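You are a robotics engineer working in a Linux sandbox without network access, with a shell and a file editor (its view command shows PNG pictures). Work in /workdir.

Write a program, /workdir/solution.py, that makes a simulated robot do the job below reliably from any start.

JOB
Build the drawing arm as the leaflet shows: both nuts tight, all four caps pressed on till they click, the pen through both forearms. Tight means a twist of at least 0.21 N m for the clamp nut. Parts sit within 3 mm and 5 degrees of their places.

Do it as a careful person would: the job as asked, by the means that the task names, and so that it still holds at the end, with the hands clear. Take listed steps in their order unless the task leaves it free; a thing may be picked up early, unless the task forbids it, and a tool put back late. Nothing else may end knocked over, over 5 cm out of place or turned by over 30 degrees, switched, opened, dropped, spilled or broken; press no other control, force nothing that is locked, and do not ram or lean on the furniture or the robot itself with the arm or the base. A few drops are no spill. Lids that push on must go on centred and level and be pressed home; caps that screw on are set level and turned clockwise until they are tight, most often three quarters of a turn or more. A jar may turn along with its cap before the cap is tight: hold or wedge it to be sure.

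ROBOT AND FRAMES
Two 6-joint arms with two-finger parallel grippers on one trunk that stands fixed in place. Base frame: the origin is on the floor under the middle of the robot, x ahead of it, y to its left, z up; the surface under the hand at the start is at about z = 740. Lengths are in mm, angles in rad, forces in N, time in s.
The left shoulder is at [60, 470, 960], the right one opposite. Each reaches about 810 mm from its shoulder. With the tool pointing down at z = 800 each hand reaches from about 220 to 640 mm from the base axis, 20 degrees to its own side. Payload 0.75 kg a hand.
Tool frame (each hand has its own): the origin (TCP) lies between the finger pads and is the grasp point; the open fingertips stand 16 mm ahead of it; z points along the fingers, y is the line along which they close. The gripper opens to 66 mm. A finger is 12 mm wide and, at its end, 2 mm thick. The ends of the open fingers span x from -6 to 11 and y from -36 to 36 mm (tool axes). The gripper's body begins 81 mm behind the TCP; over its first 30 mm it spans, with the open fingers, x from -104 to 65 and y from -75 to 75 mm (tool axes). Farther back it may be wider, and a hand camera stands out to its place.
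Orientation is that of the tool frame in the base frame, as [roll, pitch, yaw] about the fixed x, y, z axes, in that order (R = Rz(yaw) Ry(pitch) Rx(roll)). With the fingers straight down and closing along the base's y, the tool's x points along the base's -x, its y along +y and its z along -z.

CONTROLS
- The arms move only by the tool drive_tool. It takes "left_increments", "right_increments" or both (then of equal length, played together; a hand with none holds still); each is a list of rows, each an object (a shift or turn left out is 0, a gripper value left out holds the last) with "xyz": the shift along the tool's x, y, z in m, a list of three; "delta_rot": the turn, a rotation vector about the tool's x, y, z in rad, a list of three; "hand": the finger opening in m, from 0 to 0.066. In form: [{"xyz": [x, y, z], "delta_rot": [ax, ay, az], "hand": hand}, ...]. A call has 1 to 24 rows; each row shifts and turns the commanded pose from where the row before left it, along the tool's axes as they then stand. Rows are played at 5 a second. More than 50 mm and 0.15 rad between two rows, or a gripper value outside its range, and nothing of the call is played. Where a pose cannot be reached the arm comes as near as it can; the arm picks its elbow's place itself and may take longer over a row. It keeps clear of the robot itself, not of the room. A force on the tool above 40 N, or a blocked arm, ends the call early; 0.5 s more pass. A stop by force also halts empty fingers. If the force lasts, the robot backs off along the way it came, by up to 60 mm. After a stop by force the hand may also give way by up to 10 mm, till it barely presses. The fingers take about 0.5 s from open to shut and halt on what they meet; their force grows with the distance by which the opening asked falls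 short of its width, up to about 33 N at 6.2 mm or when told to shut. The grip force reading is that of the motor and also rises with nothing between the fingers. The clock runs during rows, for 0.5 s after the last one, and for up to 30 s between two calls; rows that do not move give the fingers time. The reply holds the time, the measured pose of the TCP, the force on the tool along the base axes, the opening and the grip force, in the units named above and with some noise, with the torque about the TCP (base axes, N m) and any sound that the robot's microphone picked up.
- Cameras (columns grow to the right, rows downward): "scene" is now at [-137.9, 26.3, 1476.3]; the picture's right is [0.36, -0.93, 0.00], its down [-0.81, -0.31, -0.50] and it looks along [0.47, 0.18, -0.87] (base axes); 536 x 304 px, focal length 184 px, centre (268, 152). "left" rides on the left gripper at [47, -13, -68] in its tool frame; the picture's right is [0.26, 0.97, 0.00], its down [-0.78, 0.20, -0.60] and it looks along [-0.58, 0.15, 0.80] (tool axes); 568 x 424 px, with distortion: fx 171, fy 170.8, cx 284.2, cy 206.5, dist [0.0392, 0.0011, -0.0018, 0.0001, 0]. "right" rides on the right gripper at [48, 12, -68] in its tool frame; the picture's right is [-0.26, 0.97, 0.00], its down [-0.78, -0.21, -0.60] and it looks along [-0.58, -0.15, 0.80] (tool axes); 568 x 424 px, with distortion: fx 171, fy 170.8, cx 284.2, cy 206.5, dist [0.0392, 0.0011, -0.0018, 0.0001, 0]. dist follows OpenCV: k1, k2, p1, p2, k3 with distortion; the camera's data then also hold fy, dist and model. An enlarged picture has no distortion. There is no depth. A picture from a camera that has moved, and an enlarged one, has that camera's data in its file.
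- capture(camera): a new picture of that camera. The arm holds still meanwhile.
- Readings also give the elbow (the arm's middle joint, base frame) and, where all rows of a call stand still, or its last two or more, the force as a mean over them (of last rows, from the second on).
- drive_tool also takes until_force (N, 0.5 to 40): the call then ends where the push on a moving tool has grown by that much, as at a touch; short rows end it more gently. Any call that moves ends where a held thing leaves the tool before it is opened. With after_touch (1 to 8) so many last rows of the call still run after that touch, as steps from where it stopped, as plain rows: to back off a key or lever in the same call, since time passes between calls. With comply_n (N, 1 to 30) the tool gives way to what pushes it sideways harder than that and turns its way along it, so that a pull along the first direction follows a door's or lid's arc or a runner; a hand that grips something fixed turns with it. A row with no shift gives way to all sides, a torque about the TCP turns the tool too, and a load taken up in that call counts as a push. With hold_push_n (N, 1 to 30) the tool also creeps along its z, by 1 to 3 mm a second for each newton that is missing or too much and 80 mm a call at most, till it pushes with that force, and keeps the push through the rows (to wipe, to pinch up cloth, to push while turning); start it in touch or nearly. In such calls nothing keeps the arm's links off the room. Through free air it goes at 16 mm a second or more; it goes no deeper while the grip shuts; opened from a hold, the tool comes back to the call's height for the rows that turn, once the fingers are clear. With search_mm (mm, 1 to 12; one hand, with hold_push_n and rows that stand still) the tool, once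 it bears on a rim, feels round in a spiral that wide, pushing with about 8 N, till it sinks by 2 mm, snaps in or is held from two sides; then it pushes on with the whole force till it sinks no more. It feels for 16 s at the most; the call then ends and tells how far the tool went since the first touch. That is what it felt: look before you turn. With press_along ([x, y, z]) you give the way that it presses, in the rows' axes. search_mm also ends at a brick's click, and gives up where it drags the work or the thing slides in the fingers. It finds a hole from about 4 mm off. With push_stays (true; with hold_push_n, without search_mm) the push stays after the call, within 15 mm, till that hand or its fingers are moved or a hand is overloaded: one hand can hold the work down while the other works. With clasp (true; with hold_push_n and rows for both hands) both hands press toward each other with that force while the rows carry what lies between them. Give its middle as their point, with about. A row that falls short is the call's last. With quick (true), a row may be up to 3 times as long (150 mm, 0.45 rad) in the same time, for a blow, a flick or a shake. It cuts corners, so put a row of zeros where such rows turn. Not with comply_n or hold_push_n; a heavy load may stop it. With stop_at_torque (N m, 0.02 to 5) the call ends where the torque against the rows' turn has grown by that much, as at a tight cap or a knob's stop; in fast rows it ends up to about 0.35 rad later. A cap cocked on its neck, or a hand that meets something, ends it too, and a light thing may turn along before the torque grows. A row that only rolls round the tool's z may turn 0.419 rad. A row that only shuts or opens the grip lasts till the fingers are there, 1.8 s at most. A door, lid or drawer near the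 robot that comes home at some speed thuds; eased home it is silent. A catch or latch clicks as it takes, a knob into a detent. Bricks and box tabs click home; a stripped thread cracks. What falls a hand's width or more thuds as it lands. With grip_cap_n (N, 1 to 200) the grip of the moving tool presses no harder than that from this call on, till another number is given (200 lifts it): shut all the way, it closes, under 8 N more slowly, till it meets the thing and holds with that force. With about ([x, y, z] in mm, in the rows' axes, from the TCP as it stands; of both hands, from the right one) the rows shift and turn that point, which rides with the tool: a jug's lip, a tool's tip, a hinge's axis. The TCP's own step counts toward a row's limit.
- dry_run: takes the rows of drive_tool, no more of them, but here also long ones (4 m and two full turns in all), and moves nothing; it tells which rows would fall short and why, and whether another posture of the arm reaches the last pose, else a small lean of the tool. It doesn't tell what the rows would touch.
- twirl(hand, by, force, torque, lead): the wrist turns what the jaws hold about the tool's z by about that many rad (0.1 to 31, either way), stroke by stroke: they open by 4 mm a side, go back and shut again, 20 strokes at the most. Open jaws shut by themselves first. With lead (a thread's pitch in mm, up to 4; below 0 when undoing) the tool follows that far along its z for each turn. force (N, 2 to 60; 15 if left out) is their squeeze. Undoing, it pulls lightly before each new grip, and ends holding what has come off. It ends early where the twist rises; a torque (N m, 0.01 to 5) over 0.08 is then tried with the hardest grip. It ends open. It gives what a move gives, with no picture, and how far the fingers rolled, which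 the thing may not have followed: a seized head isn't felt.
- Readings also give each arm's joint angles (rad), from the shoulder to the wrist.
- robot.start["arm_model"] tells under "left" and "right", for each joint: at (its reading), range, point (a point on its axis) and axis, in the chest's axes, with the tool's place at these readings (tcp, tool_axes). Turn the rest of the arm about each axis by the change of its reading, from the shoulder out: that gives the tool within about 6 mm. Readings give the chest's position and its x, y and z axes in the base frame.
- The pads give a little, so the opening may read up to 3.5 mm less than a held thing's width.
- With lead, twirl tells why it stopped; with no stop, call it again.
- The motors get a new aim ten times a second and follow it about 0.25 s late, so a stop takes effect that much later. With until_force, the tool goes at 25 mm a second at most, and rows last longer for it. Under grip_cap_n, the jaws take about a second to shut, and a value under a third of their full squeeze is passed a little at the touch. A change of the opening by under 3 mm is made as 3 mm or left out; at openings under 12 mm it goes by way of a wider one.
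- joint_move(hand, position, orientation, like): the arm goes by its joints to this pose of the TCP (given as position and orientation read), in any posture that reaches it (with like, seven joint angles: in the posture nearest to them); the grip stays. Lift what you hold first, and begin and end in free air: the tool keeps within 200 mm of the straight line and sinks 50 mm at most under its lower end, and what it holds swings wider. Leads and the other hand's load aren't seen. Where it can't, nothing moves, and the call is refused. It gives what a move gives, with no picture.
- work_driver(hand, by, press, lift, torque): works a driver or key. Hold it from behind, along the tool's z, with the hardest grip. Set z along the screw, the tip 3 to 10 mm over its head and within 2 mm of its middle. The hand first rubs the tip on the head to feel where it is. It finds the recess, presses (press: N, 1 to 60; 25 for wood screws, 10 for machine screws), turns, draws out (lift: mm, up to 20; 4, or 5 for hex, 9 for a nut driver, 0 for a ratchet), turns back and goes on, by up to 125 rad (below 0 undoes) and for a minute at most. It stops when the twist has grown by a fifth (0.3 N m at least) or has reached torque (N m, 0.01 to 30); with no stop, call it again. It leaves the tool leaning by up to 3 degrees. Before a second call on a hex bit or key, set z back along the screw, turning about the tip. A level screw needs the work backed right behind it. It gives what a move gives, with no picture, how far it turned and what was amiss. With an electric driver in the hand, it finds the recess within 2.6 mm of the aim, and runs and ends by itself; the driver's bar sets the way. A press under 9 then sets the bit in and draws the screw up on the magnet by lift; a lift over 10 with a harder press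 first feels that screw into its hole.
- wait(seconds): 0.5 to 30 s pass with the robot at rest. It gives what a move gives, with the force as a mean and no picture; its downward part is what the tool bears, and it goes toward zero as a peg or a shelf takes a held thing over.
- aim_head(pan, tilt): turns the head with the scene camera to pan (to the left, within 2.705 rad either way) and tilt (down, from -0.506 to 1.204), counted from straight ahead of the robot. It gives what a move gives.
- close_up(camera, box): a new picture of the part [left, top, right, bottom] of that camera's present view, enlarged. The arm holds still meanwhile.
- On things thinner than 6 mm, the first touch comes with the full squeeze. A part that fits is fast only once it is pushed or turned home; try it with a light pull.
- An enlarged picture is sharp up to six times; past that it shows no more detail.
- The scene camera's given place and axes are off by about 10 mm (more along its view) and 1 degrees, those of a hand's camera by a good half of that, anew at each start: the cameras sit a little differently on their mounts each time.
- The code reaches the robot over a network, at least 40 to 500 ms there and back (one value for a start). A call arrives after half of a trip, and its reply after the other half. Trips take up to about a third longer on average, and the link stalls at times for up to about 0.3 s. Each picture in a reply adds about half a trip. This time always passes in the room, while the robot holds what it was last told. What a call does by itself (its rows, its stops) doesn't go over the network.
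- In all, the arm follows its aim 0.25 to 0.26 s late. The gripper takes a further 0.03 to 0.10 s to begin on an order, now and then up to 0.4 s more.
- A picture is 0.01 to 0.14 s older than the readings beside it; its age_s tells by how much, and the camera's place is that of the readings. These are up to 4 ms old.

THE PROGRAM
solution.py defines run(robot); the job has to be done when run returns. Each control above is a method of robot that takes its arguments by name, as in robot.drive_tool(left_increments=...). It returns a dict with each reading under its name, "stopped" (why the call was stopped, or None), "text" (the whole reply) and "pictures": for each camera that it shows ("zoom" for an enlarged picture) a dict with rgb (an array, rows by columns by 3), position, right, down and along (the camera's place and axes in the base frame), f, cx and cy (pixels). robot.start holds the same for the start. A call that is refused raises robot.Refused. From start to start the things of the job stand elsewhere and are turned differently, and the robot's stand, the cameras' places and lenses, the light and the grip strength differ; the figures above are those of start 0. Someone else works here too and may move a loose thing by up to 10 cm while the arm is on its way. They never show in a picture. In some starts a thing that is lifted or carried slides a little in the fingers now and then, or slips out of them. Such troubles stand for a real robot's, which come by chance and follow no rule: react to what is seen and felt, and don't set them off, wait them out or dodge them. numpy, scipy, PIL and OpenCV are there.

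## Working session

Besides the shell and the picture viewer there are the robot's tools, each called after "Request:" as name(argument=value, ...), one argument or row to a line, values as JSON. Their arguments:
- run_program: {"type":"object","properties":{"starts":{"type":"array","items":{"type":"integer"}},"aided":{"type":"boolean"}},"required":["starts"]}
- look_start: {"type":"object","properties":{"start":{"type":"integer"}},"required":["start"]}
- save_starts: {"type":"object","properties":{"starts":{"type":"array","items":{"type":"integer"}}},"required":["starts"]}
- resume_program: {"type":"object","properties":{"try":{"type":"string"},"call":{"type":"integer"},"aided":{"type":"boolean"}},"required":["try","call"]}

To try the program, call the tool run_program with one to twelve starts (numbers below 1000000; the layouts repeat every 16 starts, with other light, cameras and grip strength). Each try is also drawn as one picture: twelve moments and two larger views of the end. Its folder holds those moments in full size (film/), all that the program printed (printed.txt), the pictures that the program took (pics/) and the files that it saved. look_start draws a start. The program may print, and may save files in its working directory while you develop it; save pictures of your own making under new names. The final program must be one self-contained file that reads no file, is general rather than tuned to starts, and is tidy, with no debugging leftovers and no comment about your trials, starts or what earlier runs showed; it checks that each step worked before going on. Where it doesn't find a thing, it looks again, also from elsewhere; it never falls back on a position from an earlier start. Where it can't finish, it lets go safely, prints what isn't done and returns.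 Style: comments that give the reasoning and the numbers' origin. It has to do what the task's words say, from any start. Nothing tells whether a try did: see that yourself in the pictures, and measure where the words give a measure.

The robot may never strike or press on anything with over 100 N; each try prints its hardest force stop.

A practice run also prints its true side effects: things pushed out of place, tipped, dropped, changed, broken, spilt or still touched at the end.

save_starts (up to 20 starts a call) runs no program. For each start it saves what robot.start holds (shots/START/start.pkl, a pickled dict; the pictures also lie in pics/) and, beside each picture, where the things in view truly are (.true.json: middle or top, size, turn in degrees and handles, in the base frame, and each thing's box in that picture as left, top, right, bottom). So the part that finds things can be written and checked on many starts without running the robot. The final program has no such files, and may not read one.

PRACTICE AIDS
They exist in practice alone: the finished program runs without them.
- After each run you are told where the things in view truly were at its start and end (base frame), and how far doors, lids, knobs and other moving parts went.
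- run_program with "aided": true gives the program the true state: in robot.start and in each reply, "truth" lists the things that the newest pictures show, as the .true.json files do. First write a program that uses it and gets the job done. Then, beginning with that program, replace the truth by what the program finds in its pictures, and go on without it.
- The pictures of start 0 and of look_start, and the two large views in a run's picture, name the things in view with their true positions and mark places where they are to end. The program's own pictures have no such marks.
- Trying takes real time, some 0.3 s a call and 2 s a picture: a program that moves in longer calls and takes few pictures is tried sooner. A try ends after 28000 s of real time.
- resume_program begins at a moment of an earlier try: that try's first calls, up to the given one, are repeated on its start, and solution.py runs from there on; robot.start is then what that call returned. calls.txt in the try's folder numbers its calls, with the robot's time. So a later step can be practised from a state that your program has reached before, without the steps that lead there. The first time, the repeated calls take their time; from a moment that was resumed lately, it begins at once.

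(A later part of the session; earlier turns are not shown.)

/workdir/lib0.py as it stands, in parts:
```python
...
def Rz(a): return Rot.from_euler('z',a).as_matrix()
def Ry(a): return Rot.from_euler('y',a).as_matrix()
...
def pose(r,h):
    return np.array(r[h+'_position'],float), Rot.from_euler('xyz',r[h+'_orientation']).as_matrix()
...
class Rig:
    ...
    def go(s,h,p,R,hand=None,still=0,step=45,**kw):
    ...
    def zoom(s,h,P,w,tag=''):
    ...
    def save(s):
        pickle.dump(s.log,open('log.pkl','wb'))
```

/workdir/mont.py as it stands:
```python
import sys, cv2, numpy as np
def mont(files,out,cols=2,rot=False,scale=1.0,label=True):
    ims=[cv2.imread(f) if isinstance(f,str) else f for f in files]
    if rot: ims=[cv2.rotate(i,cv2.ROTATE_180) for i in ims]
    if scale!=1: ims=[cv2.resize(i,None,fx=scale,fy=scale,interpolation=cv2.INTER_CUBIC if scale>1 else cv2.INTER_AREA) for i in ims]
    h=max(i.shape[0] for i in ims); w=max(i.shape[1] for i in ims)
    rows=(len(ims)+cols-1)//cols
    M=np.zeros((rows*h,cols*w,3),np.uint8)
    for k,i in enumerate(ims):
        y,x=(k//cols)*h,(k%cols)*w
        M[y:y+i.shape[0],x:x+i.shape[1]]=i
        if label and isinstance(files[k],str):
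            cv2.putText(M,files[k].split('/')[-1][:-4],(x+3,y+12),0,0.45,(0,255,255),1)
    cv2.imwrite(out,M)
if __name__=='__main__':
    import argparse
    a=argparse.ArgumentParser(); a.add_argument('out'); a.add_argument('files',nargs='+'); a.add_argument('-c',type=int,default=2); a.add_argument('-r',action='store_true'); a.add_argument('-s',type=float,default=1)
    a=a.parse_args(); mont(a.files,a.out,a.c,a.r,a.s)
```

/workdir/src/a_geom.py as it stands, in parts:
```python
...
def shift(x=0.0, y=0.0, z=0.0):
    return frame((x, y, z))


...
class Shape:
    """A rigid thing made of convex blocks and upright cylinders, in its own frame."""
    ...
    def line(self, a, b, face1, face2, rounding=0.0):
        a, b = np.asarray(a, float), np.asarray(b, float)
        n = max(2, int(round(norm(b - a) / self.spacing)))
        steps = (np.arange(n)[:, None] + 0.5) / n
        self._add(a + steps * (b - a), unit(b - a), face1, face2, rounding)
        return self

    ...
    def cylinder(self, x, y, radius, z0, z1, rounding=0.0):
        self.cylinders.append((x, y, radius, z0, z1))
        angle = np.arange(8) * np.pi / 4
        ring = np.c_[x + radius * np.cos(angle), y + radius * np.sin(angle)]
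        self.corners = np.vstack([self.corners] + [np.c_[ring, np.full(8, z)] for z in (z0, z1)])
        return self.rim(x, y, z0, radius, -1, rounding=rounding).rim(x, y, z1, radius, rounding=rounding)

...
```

View /workdir/v/a.png

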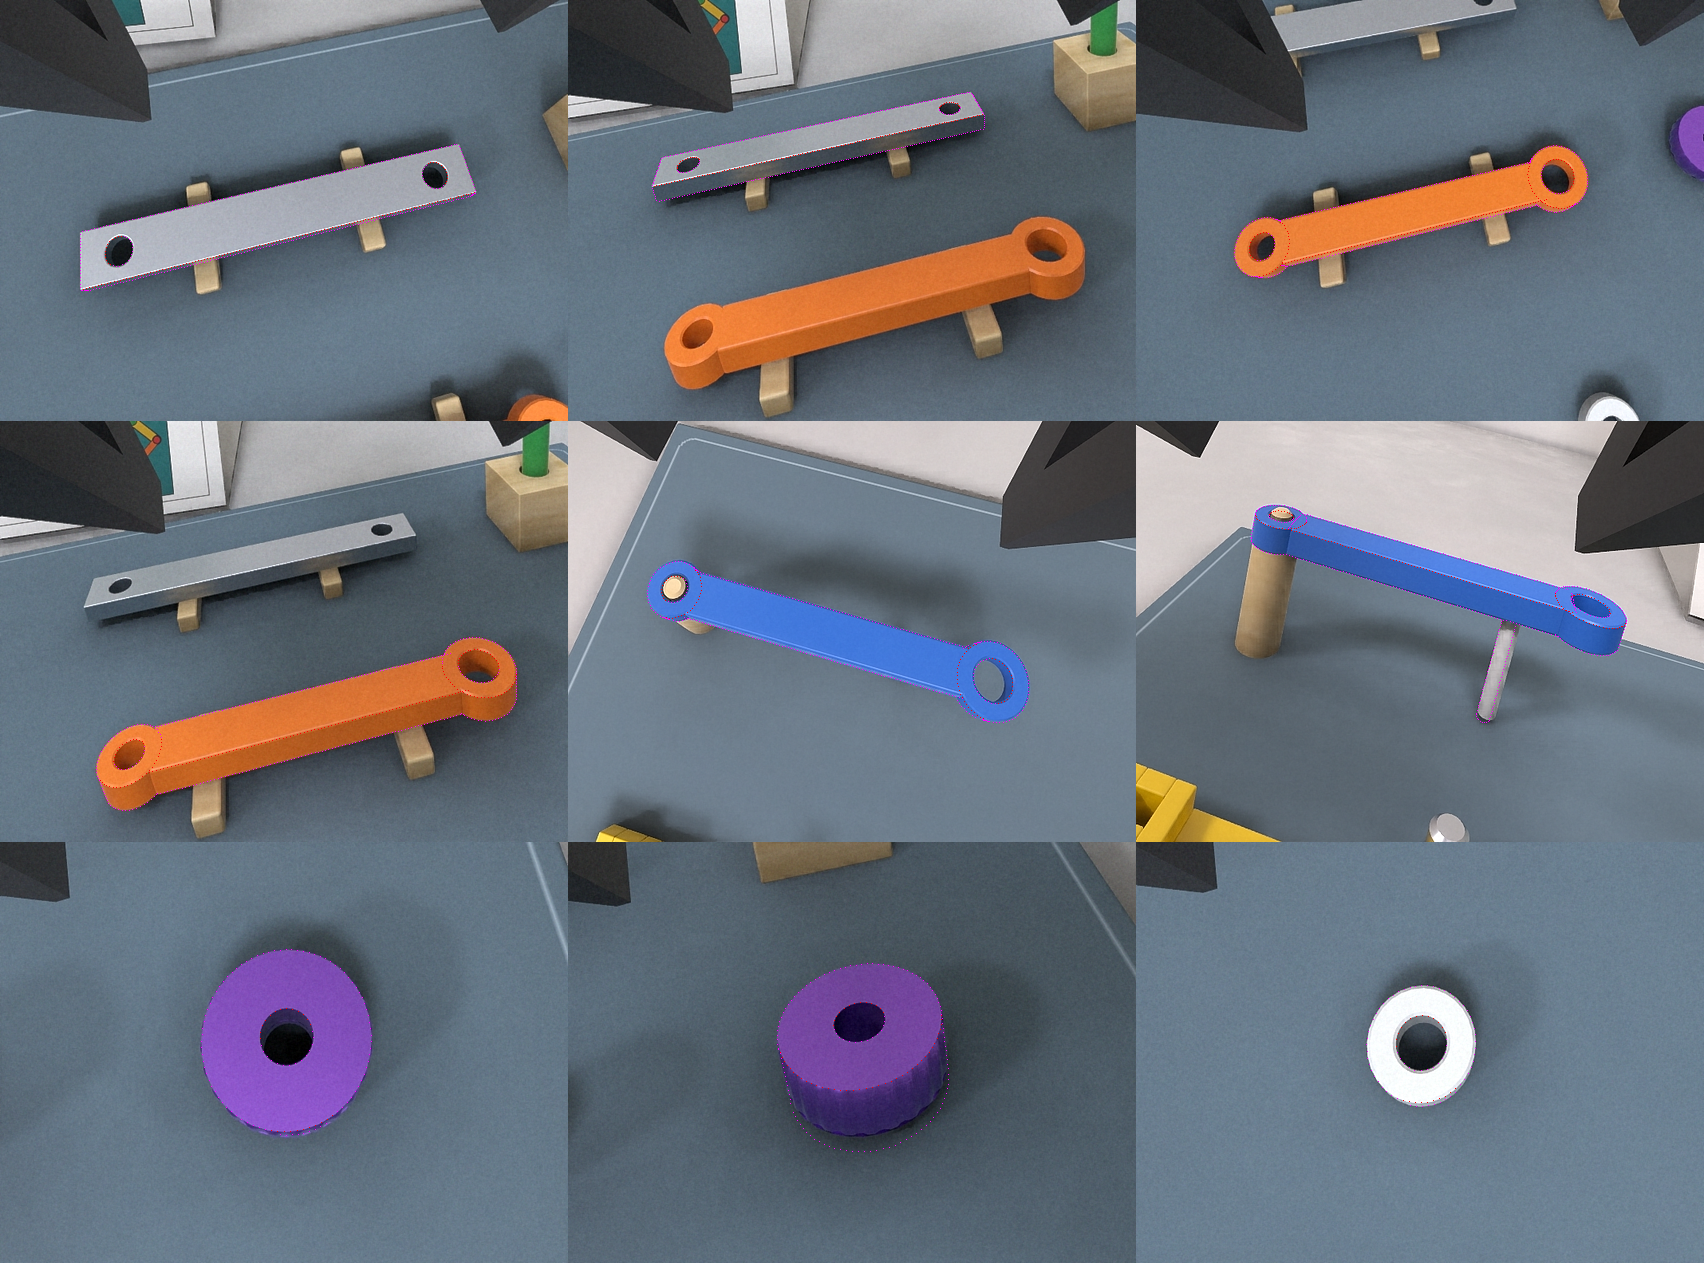

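View /workdir/v/b.png

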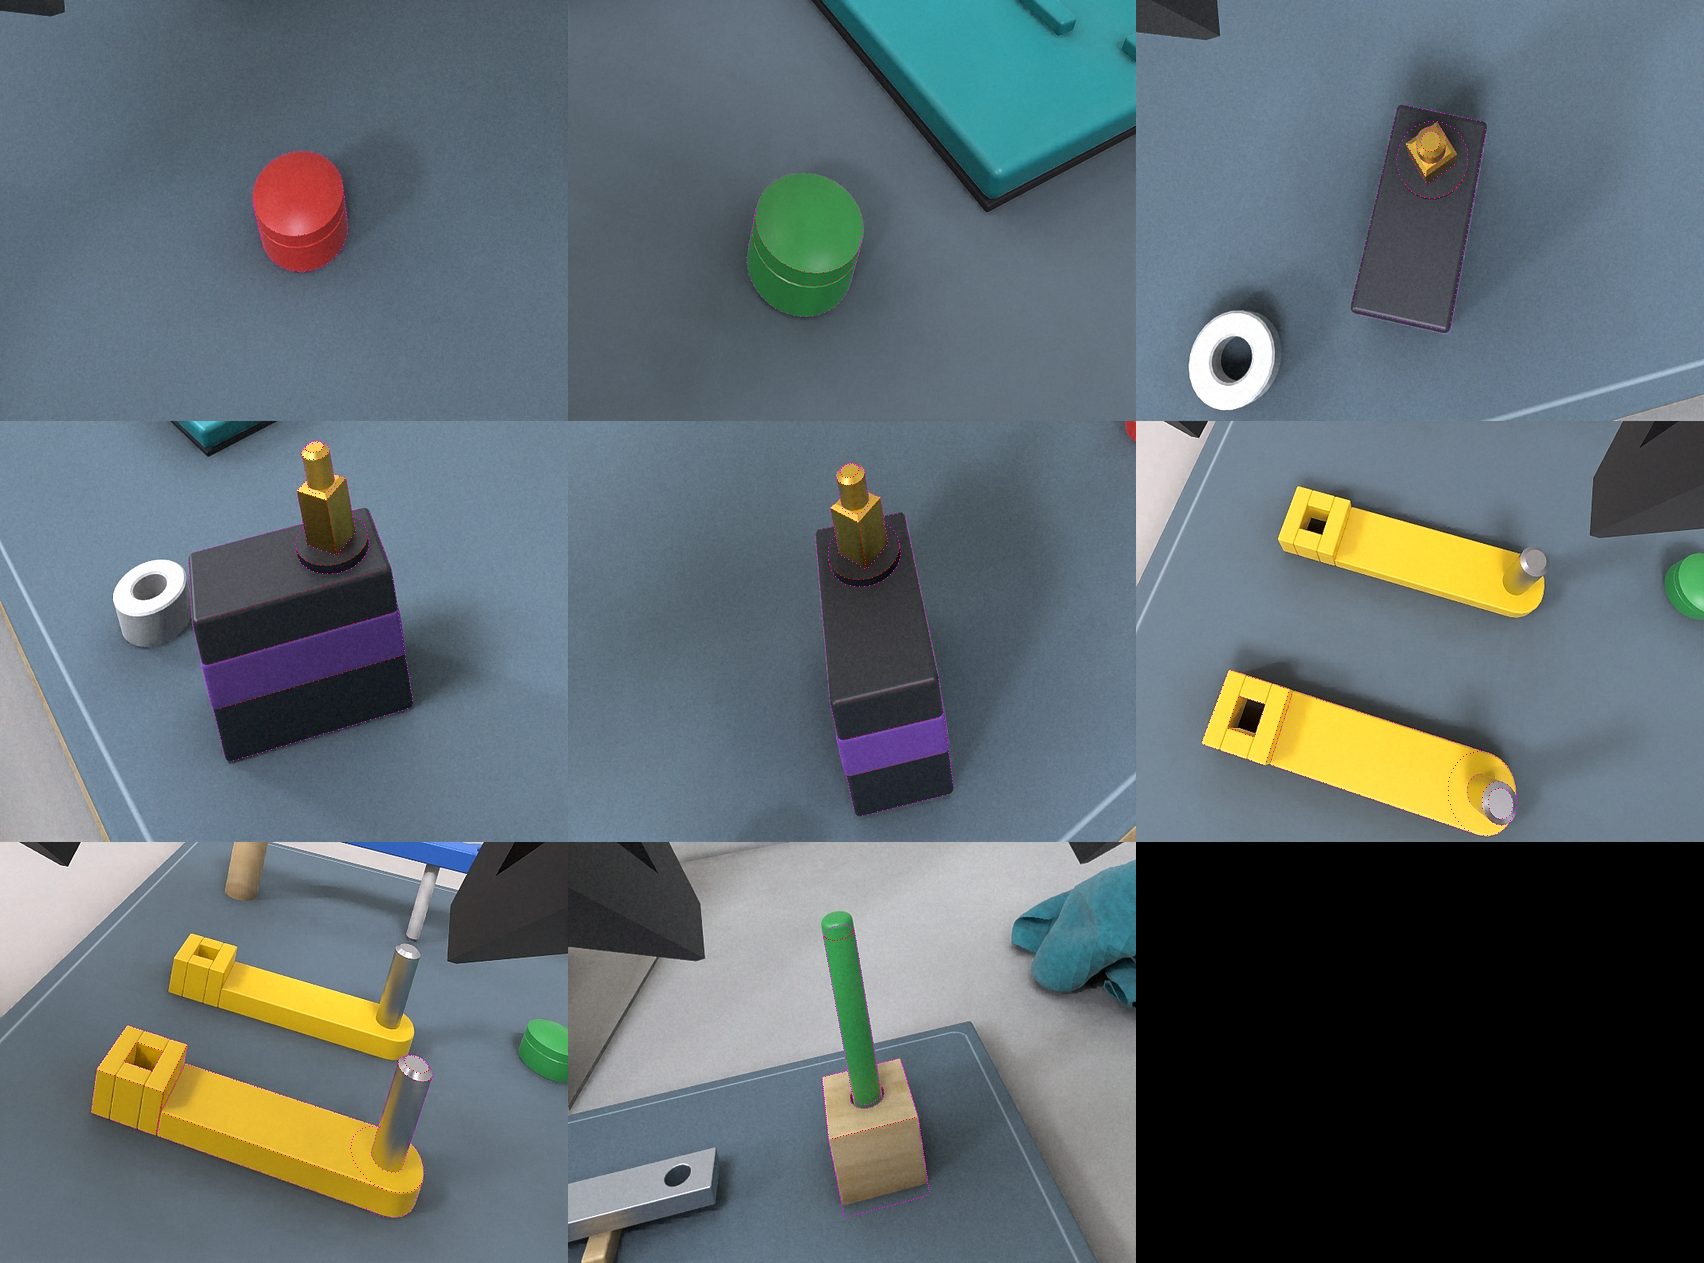

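```bash
cd /workdir
cat > src/c_kit.py <<'E'
def base_shape():
    shape = Shape().box((-117.5, 117.5), (-100, 100), (2, 10), 0.8).box((90, 114), (-40, 40), (10, 22), 1.5)
    for side in (1, -1):
        y = side * 57.2
        shape.cylinder(67, y, 7, 10, 45.2).cylinder(67, y, 4, 45.2, 68.1).rim(67, y, 69, 3)
        pocket = shift(52.7, side * 30.1)
        shape.box((-23.4, 23.4), (-13.35, 13.35), (10, 22), 0.3, pocket, solid=False)
        for k in (1, -1):
            shape.line(*at(pocket, [(-20.4, k * 10.4, 22), (20.4, k * 10.4, 22)]), Z, -k * Y)
            shape.line(*at(pocket, [(k * 20.4, -10.4, 22), (k * 20.4, 10.4, 22)]), Z, -k * X)
            shape.blocks += Shape().box((-23.4, 23.4), (k * 10.4, k * 13.35), (10, 22), 0, pocket).blocks
            shape.blocks += Shape().box((k * 20.4, k * 23.4), (-13.35, 13.35), (10, 22), 0, pocket).blocks
            shape.box((-76.2 + k * 28.8, -76.2 + k * 33.8), (side * 30.2, side * 50), (10, 14), 0.3)
        shape.box((-96.1, -56.3), (side * 55.9, side * 60.9), (10, 14), 0.3)
    return shape
E
cat lib0.py > solution.py; cat >> solution.py <<'E'
def run(robot):
    g=Rig(robot); h='right'
    B=np.array([422.5,-100,760])
    g.go('left',[300,300,1000],D)
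    p=np.array([470,-112,880.]); R=D
    g.go(h,p,R,still=3)
    def rec(tag,pic=True):
        pr,Rr=pose(g.r,h)
        print(tag,'t',g.r['clock'],'err',(pr-g.cmd[h][0]).round(1),'rel',(pr-p).round(1),np.degrees(Rot.from_matrix(Rr@R.T).as_rotvec()).round(2),g.r[h+'_contact_force'])
        if pic:
            g.zoom(h,B+[60,0,10],190,tag); g.log[-1]['cmd']=g.cmd[h]
    rec('start')
    for k in range(4):
        g.r=robot.wait(seconds=1.0); rec('wait',k==3)
    for ax in range(3):
        e=np.eye(3)[ax]
        for d in [2,4,6,8,10,12,14,16,12,8,4,0,-4,-8,-12,-16,-8,0]:
            g.go(h,p+e*d,R); rec(f'ax{ax} {d}',d in (16,8,0,-8,-16))
    for ax in range(3):
        for d in [1,2,3,4,6,4,2,0,-2,-4,-6,0]:
            g.go(h,p,Rot.from_rotvec(np.eye(3)[ax]*np.radians(d)).as_matrix()@R); rec(f'rot{ax} {d}',d in (6,0,-6))
    # fingers against the table
    g.go(h,[330,-650,900],D)
    for o in (66,45,25,10,0):
        g.go(h,[330,-650,900],D,hand=o,still=4)
        r=robot.close_up(camera=h,box=[120,100,450,346]); g.log.append(dict(tag=f'finger {o}',pic=r['pictures']['zoom'],read={k:v for k,v in g.r.items() if k not in('pictures','text','truth')}))
    g.go(h,[330,-100,950],D,hand=40)
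    g.go('left',[330,80,900],Rz(-1.57)@Ry(-0.9)@D)
    for a in (0,0.8,1.57):
        g.go(h,[330,-100,950],Rz(a)@D)
        g.zoom('left',[330,-100,985],260,f'side {a}')
    g.go('left',[300,300,1000],D)
    # drag test
    S=B+[67,-57,0]
    g.go(h,[S[0],S[1],880],D,hand=40,still=3); g.zoom(h,S+[0,0,30],150,'pre')
    g.go(h,[S[0],S[1],822],D,still=3); g.zoom(h,S+[0,0,50],100,'pre')
    g.go(h,[S[0],S[1],822],D,hand=0,still=5); print(g.r['text'])
    for k in range(1,7):
        g.go(h,[S[0]-10*k,S[1],822],D); print(g.r[h+'_position'],g.r[h+'_contact_force'],g.r[h+'_opening'])
    g.go(h,g.cmd[h][0],D,hand=40,still=4)
    g.go(h,g.cmd[h][0]+[0,0,100],D); g.zoom(h,B,400,'after')
    g.save()
E
```

```text
(no output)
```

Request:
run_program(
  starts=[12],
)

```text
start 12: the program ran to its end; ended at 165 s after 168 calls; force stops 0; side effects: none; picture: runs/006_start12/film.png
truly, at the start (base frame, mm): drawing slate middle [315.0, 150.0, 761.0], turned -90.0 degrees; servo motor middle [408.0, 54.0, 780.0], turned -128.0 degrees; upper arm middle [435.0, 247.0, 768.0], turned -90.0 degrees; spacer ring middle [265.0, -250.0, 755.0], turned 60.0 degrees; footed forearm middle [515.0, 231.0, 775.0], turned -90.0 degrees; servo motor middle [282.0, -295.0, 780.0], turned 66.0 degrees; upper arm middle [380.0, 247.0, 768.0], turned -90.0 degrees; spacer ring middle [370.0, -400.0, 755.0], turned -90.0 degrees; plain forearm middle [445.0, -354.0, 763.0], turned -90.0 degrees; clamp bar middle [525.0, -340.0, 762.0], turned -90.0 degrees; felt pen middle [524.0, -470.0, 802.0], turned -90.0 degrees; shaft cap middle [312.0, 37.0, 756.0], turned 130.0 degrees; elbow cap middle [305.0, -400.0, 756.0], turned -90.0 degrees; clamp nut middle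 [497.0, 64.0, 757.0], turned -64.0 degrees; elbow cap middle [374.0, -558.0, 746.0], turned 37.0 degrees; clamp nut middle [445.0, -470.0, 757.0], turned -90.0 degrees
truly, at the end (base frame, mm): drawing slate middle [315.0, 150.0, 761.0], turned -90.0 degrees; servo motor middle [408.0, 54.0, 780.0], turned -128.0 degrees; upper arm middle [435.0, 247.0, 768.0], turned -90.0 degrees; spacer ring middle [265.0, -250.0, 755.0], turned 60.0 degrees; footed forearm middle [515.0, 231.0, 775.0], turned -90.0 degrees; servo motor middle [282.0, -295.0, 780.0], turned 66.0 degrees; upper arm middle [380.0, 247.0, 768.0], turned -90.0 degrees; spacer ring middle [370.0, -400.0, 755.0], turned -90.0 degrees; plain forearm middle [445.0, -354.0, 763.0], turned -90.0 degrees; clamp bar middle [525.0, -340.0, 762.0], turned -90.0 degrees; felt pen middle [524.0, -470.0, 802.0], turned -90.0 degrees; shaft cap middle [312.0, 37.0, 756.0], turned 129.0 degrees; elbow cap middle [305.0, -400.0, 756.0], turned -90.0 degrees; clamp nut middle [497.0, 64.0, 757.0], turned -64.0 degrees; elbow cap middle [374.0, -558.0, 746.0], turned 37.0 degrees; clamp nut middle [445.0, -470.0, 757.0], turned -90.0 degrees
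0.6, 8.4, -1.5]
rot1 -6 t 99.2 err [ -0.4  -3.8 -18.5] rel [ -0.4  -3.8 -18.5] [-1.4  -4.41  0.04] [10.6, 7.9, -1.6]
rot1 0 t 100.5 err [-0.6 -1.  -0.8] rel [-0.6 -1.  -0.8] [-0.38 -0.4   0.09] [-8.5, -7.1, -1.2]
rot2 1 t 101.9 err [-1.1 -0.1 -0.9] rel [-1.1 -0.1 -0.9] [-0.44  0.05  1.12] [-9.0, -7.3, -1.2]
rot2 2 t 103.0 err [-0.2 -0.4 -0.6] rel [-0.2 -0.4 -0.6] [-0.49 -0.01  1.87] [-6.8, -4.2, 1.0]
rot2 3 t 103.9 err [ 0.1 -0.7 -0.6] rel [ 0.1 -0.7 -0.6] [-0.61 -0.02  2.9 ] [-0.9, -1.3, 1.1]
rot2 4 t 104.9 err [-0.4 -0.2 -0.8] rel [-0.4 -0.2 -0.8] [-0.38  0.1   3.93] [-1.8, -0.6, 1.9]
rot2 6 t 105.8 err [ 0.3 -0.8 -1.1] rel [ 0.3 -0.8 -1.1] [-0.61 -0.03  5.82] [-1.9, -1.3, 1.1]
rot2 4 t 107.3 err [-0.2 -0.3 -1.3] rel [-0.2 -0.3 -1.3] [-0.5   0.09  4.73] [-2.1, -1.6, 0.1]
rot2 2 t 108.3 err [ 0.2 -0.3 -2.8] rel [ 0.2 -0.3 -2.8] [-0.38 -0.01  2.38] [4.2, 3.0, 1.1]
rot2 0 t 109.3 err [-0.4 -0.8 -2.5] rel [-0.4 -0.8 -2.5] [-0.49  0.11  0.21] [-0.2, 1.0, 1.7]
rot2 -2 t 110.6 err [-0.1 -0.7 -2.7] rel [-0.1 -0.7 -2.7] [-0.49  0.12 -1.81] [1.1, -0.2, 1.1]
rot2 -4 t 111.6 err [ 0.  -0.6 -2.8] rel [ 0.  -0.6 -2.8] [-0.43  0.01 -3.7 ] [-0.6, -0.5, 0.8]
rot2 -6 t 112.7 err [-0.6 -0.3 -3. ] rel [-0.6 -0.3 -3. ] [-0.37  0.19 -5.71] [-5.4, -3.8, -0.5]
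rot2 0 t 114.1 err [-0.5 -0.4 -3. ] rel [-0.5 -0.4 -3. ] [-0.38  0.23 -0.21] [-4.4, -3.9, 0.3]
clock: 154.2
left_position: [298.3, 300.5, 996.4]
left_orientation: [-3.133, -0.01, 3.133]
left_contact_force: [1.7, -0.9, -1.6]
left_mean force: [1.03, -1.25, -2.48]
left_moment: [-0.1, -0.08, -0.03]
left_opening: 65.9
left_grip_force: 0.1
left_joint angles: [0.609, -0.192, 0.0, 1.997, 0.014, 1.34, 0.597]
left_elbow: [61.1, 469.0, 1266.0]
right_position: [490.4, -156.8, 824.0]
right_orientation: [-3.138, 0.002, -3.138]
right_contact_force: [2.6, 2.5, 7.3]
right_mean force: [2.36, 2.23, 6.07]
right_moment: [-0.06, 0.12, 0.06]
right_opening: 7.1
right_grip_force: 32.5
right_joint angles: [0.63, 0.775, 0.0, 1.166, -0.003, 1.201, 0.627]
right_elbow: [264.0, -320.9, 1133.1]
right joints allow a turn about the tool's z of: [2.443, -3.665]
chest position: [-0.2, -0.0, 960.0]
chest axes: [[1.0, 0.0, 0.0001], [0.0, 1.0, 0.0], [-0.0001, 0.0, 1.0]]
head pan, tilt: [-0.086, 1.04]
[487.7, -159.2, 824.1] [14.3, 7.8, 7.9] 7.1
[480.7, -161.8, 824.1] [15.0, 7.2, 5.7] 7.1
[472.0, -164.0, 824.1] [15.9, 4.7, 5.7] 7.1
[461.8, -164.7, 823.9] [14.8, 4.6, 6.7] 7.1
[452.4, -165.0, 823.8] [13.9, 3.7, 7.2] 7.1
[442.5, -164.8, 823.8] [14.2, 3.7, 6.5] 7.1
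```

```bash
cd /workdir; head -72 runs/006_start12/printed.txt | sed 's/  */ /g'; python3 - <<'E'
import pickle
from mont import mont
L=pickle.load(open('runs/006_start12/log.pkl','rb'))
mont([e['pic']['rgb'][...,::-1] for e in L[-11:]],'v/a.png',4,rot=True,scale=0.8)
E
```

```text
start t 5.2 err [ 0.2 -2.1 -0.6] rel [ 0.2 -2.1 -0.6] [-0.38 0.11 -0.09] [-8.9, -7.3, -0.4]
wait t 7.5 err [ 0.3 -1.8 -0.5] rel [ 0.3 -1.8 -0.5] [-0.38 0.11 -0.09] [-6.6, -6.2, 0.3]
wait t 9.3 err [ 0.5 -1.3 -0.3] rel [ 0.5 -1.3 -0.3] [-0.38 0. -0.09] [-5.9, -5.1, 0.0]
wait t 11.1 err [ 0.6 -1.2 -0.3] rel [ 0.6 -1.2 -0.3] [-0.38 0. -0.09] [-5.0, -4.1, -0.3]
wait t 12.8 err [ 0.6 -1. -0.4] rel [ 0.6 -1. -0.4] [-0.38 0. -0.09] [-5.5, -5.0, -0.1]
ax0 2 t 14.1 err [-0.9 -0.5 -0.2] rel [ 1.1 -0.5 -0.2] [-0.26 0. -0.09] [-9.7, -7.3, -1.0]
ax0 4 t 15.1 err [-1.5 0.6 0.2] rel [2.5 0.6 0.2] [-0.26 0. -0.09] [-9.5, -6.8, -2.9]
ax0 6 t 16.1 err [-1.3 0.5 0. ] rel [4.7 0.5 0. ] [-0.38 0. -0.09] [-9.9, -8.1, -1.0]
ax0 8 t 17.0 err [-2. 0.3 -1.2] rel [ 6. 0.3 -1.2] [-0.38 0. -0.02] [-10.1, -8.2, -1.9]
ax0 10 t 18.4 err [-1.2 -0.1 -0.8] rel [ 8.8 -0.1 -0.8] [-0.38 0. -0.02] [-9.7, -8.3, -1.1]
ax0 12 t 19.3 err [-1.6 -0.1 -0.2] rel [10.4 -0.1 -0.2] [-0.38 0. -0.02] [-9.7, -8.9, -1.5]
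ax0 14 t 20.3 err [-1.3 -0.6 -0.3] rel [12.7 -0.6 -0.3] [-0.38 0. -0.02] [-10.2, -7.2, -1.5]
ax0 16 t 21.2 err [-1.4 0.2 -0.4] rel [14.6 0.2 -0.4] [-0.38 0. -0.02] [-9.6, -7.9, -1.0]
ax0 12 t 22.6 err [ 1.7 -1.1 -4.1] rel [13.7 -1.1 -4.1] [-0.61 0.29 -0.03] [4.5, 3.5, 2.1]
ax0 8 t 23.5 err [ 0.8 -3.4 -13.4] rel [ 8.8 -3.4 -13.4] [-1.18 1.03 -0.08] [8.9, 7.6, 0.8]
ax0 4 t 24.9 err [ -0.5 -3.6 -20.2] rel [ 3.5 -3.6 -20.2] [-1.69 1.49 -0.07] [11.0, 9.3, -0.5]
ax0 0 t 25.8 err [ -0.6 -3.5 -19.2] rel [ -0.6 -3.5 -19.2] [-1.69 1.49 -0.07] [10.2, 9.1, -1.3]
ax0 -4 t 27.2 err [ -0.6 -3.9 -19.5] rel [ -4.6 -3.9 -19.5] [-1.69 1.49 -0.07] [11.0, 9.5, -1.0]
ax0 -8 t 28.1 err [ -0.6 -3.7 -18.2] rel [ -8.6 -3.7 -18.2] [-1.69 1.43 -0.07] [11.2, 7.8, -0.4]
ax0 -12 t 29.5 err [ 0.1 -3.1 -18.8] rel [-11.9 -3.1 -18.8] [-1.69 1.43 -0.07] [8.8, 8.3, -0.6]
ax0 -16 t 30.4 err [ 0.3 -3.1 -18.5] rel [-15.7 -3.1 -18.5] [-1.69 1.49 -0.07] [9.7, 8.4, -0.2]
ax0 -8 t 31.9 err [ -3. -1.4 -11.5] rel [-11. -1.4 -11.5] [-1.07 0.8 0.04] [-5.5, -3.0, -1.9]
ax0 0 t 33.2 err [-1.8 0. -0.4] rel [-1.8 0. -0.4] [-0.44 0. -0.09] [-9.3, -7.9, -1.3]
ax1 2 t 34.6 err [-0.5 -0.8 -1.1] rel [-0.5 1.2 -1.1] [-0.44 0. -0.09] [-9.8, -7.8, -0.6]
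ax1 4 t 35.6 err [ 0.8 -1.4 -0.4] rel [ 0.8 2.6 -0.4] [-0.44 0. -0.09] [-9.0, -8.3, -1.7]
ax1 6 t 36.5 err [ 1.6 -2.3 -1.2] rel [ 1.6 3.7 -1.2] [-0.44 0. -0.09] [-8.0, -8.9, -1.6]
ax1 8 t 37.5 err [ 1.5 -2.9 -1.3] rel [ 1.5 5.1 -1.3] [-0.44 0. -0.09] [-8.1, -8.2, -1.0]
ax1 10 t 38.8 err [ 1.3 -3.5 -1.4] rel [ 1.3 6.5 -1.4] [-0.44 0. -0.09] [-9.2, -7.9, -0.3]
ax1 12 t 39.8 err [ 1.3 -2.8 0. ] rel [1.3 9.2 0. ] [-0.44 0. -0.09] [-9.1, -8.8, -0.3]
ax1 14 t 40.7 err [ 1.6 -3.4 -0.8] rel [ 1.6 10.6 -0.8] [-0.44 0. -0.09] [-10.4, -8.8, -0.8]
ax1 16 t 41.7 err [ 1.2 -2.8 -0.5] rel [ 1.2 13.2 -0.5] [-0.44 0. -0.09] [-9.5, -8.4, -1.4]
ax1 12 t 43.1 err [-0.7 -0.4 -5.2] rel [-0.7 11.6 -5.2] [-0.66 0.4 -0.09] [3.1, 2.9, 1.5]
ax1 8 t 44.1 err [ -0.8 -0.8 -10.6] rel [ -0.8 7.2 -10.6] [-1.18 0.8 -0.03] [7.5, 6.7, 0.4]
ax1 4 t 45.4 err [ -2. -0.5 -16.7] rel [ -2. 3.5 -16.7] [-1.52 1.32 0.04] [9.1, 8.1, -0.4]
ax1 0 t 46.4 err [ -2.6 -0.8 -19.1] rel [ -2.6 -0.8 -19.1] [-1.69 1.43 -0.07] [9.9, 9.9, -0.8]
ax1 -4 t 47.7 err [ -2. -1.4 -19.3] rel [ -2. -5.4 -19.3] [-1.69 1.55 -0.07] [10.2, 9.6, -0.7]
ax1 -8 t 48.7 err [ -2.2 -0.4 -18.9] rel [ -2.2 -8.4 -18.9] [-1.7 1.55 0.05] [9.5, 9.3, -0.9]
ax1 -12 t 50.1 err [ -2.6 -0.5 -18. ] rel [ -2.6 -12.5 -18. ] [-1.69 1.38 -0.13] [9.6, 8.9, -1.7]
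ax1 -16 t 51.0 err [ -3.1 -0.6 -18.7] rel [ -3.1 -16.6 -18.7] [-1.69 1.49 -0.01] [9.7, 9.7, -1.0]
ax1 -8 t 52.4 err [ -1.3 -4.6 -12.6] rel [ -1.3 -12.6 -12.6] [-1.18 0.92 -0.08] [-4.0, -3.6, -2.8]
ax1 0 t 53.7 err [ 0.4 -2.7 -1.4] rel [ 0.4 -2.7 -1.4] [-0.38 0. -0.09] [-7.9, -7.8, -1.5]
ax2 2 t 55.0 err [ 0.8 -2.2 -1.9] rel [ 0.8 -2.2 0.1] [-0.38 0. -0.09] [-8.5, -6.7, -0.7]
ax2 4 t 56.0 err [ 1. -2.1 -2.7] rel [ 1. -2.1 1.3] [-0.49 0. -0.09] [-7.9, -7.1, -0.4]
ax2 6 t 57.0 err [ 0.9 -2.3 -3.1] rel [ 0.9 -2.3 2.9] [-0.49 0.11 -0.09] [-7.8, -8.0, -0.3]
ax2 8 t 57.9 err [ 0.4 -2.6 -4.3] rel [ 0.4 -2.6 3.7] [-0.72 0.17 -0.09] [-8.7, -7.0, -1.4]
ax2 10 t 59.2 err [-0.1 -3. -6. ] rel [-0.1 -3. 4. ] [-0.78 0.4 -0.09] [-5.9, -6.4, -1.7]
ax2 12 t 60.2 err [ 0.1 -2.6 -6.3] rel [ 0.1 -2.6 5.7] [-0.78 0.4 -0.09] [-6.8, -6.6, -1.6]
ax2 14 t 61.2 err [ 0.3 -2.5 -6.9] rel [ 0.3 -2.5 7.1] [-0.78 0.4 -0.09] [-7.0, -6.7, -2.6]
ax2 16 t 62.1 err [-0.2 -2.7 -8.4] rel [-0.2 -2.7 7.6] [-0.89 0.52 -0.09] [-6.2, -5.1, -1.8]
ax2 12 t 63.5 err [ 0.2 -2.3 -4.2] rel [ 0.2 -2.3 7.8] [-0.78 0.4 -0.09] [-4.7, -3.7, -0.1]
ax2 8 t 64.4 err [ 1.7 -0.8 -0.7] rel [ 1.7 -0.8 7.3] [-0.38 0. -0.09] [3.1, 2.5, 2.5]
ax2 4 t 65.8 err [ 1.8 -0.6 0.8] rel [ 1.8 -0.6 4.8] [-0.26 -0.11 -0.09] [2.2, 2.7, 2.2]
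ax2 0 t 66.7 err [ 2.3 -0.1 2.8] rel [ 2.3 -0.1 2.8] [-0.21 -0.29 -0.03] [1.6, 1.0, 3.1]
ax2 -4 t 68.1 err [ 1.7 -0.3 3.3] rel [ 1.7 -0.3 -0.7] [-0.21 -0.29 -0.03] [1.4, 1.3, 2.7]
ax2 -8 t 69.0 err [ 2.3 -0.1 3.1] rel [ 2.3 -0.1 -4.9] [-0.21 -0.29 -0.03] [1.1, 1.5, 2.5]
ax2 -12 t 70.4 err [ 1.9 -0.1 3.5] rel [ 1.9 -0.1 -8.5] [-0.21 -0.29 -0.03] [0.8, 2.1, 2.5]
ax2 -16 t 71.4 err [ 1.5 -0.4 3.2] rel [ 1.5 -0.4 -12.8] [-0.21 -0.29 -0.03] [0.8, 1.5, 2.7]
ax2 -8 t 72.7 err [-0.4 -2.1 -5.5] rel [ -0.4 -2.1 -13.5] [-0.72 0.23 0.04] [-5.0, -5.3, -0.1]
ax2 0 t 74.0 err [-0.7 -2.6 -9.1] rel [-0.7 -2.6 -9.1] [-1.01 0.63 -0.03] [-5.8, -4.8, -1.8]
rot0 1 t 75.5 err [-1.3 -0.1 -9.9] rel [-1.3 -0.1 -9.9] [-0.21 0.69 -0.03] [5.6, 7.0, 0.0]
rot0 2 t 76.4 err [ -1.9 -1.3 -16.8] rel [ -1.9 -1.3 -16.8] [0.26 0.97 0.09] [8.7, 7.8, -0.7]
rot0 3 t 77.4 err [ -1.6 -1.8 -19.2] rel [ -1.6 -1.8 -19.2] [1.12 1.38 0.19] [10.2, 9.1, -1.6]
rot0 4 t 78.4 err [ -1.4 -2.2 -19.3] rel [ -1.4 -2.2 -19.3] [1.98 1.38 0.18] [9.5, 8.9, -0.5]
rot0 6 t 79.3 err [ -2.2 -1.6 -18.5] rel [ -2.2 -1.6 -18.5] [4.1 1.21 0.05] [9.7, 8.3, -1.0]
rot0 4 t 80.7 err [ -0.7 -3.7 -13. ] rel [ -0.7 -3.7 -13. ] [ 3.07 0.92 -0.05] [-3.0, -2.6, -2.4]
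rot0 2 t 81.7 err [ 1. -3. -1.4] rel [ 1. -3. -1.4] [ 1.81 0.29 -0.1 ] [-8.2, -7.1, -1.4]
rot0 0 t 82.7 err [ 0.7 -2.3 -0.7] rel [ 0.7 -2.3 -0.7] [ 0.09 -0. -0.32] [-9.2, -7.2, -0.4]
rot0 -2 t 84.0 err [ 0.8 -2.3 -0.3] rel [ 0.8 -2.3 -0.3] [-2.1 -0.12 0.09] [-9.0, -7.8, -1.4]
rot0 -4 t 85.0 err [ 0.7 -2.1 -0.5] rel [ 0.7 -2.1 -0.5] [-4.27 -0.12 0.09] [-9.6, -8.4, -0.8]
rot0 -6 t 86.0 err [ 0.6 -1.8 -1.1] rel [ 0.6 -1.8 -1.1] [-6.22 -0.06 0.03] [-9.2, -9.6, -1.0]
rot0 0 t 87.4 err [ -1.6 -2.1 -18.9] rel [ -1.6 -2.1 -18.9] [-1.98 1.32 -0.01] [10.7, 9.3, -0.2]
rot1 1 t 88.7 err [ -2.7 -1.8 -14.7] rel [ -2.7 -1.8 -14.7] [-1.69 1.89 -0.01] [-3.5, -2.8, -3.0]
```

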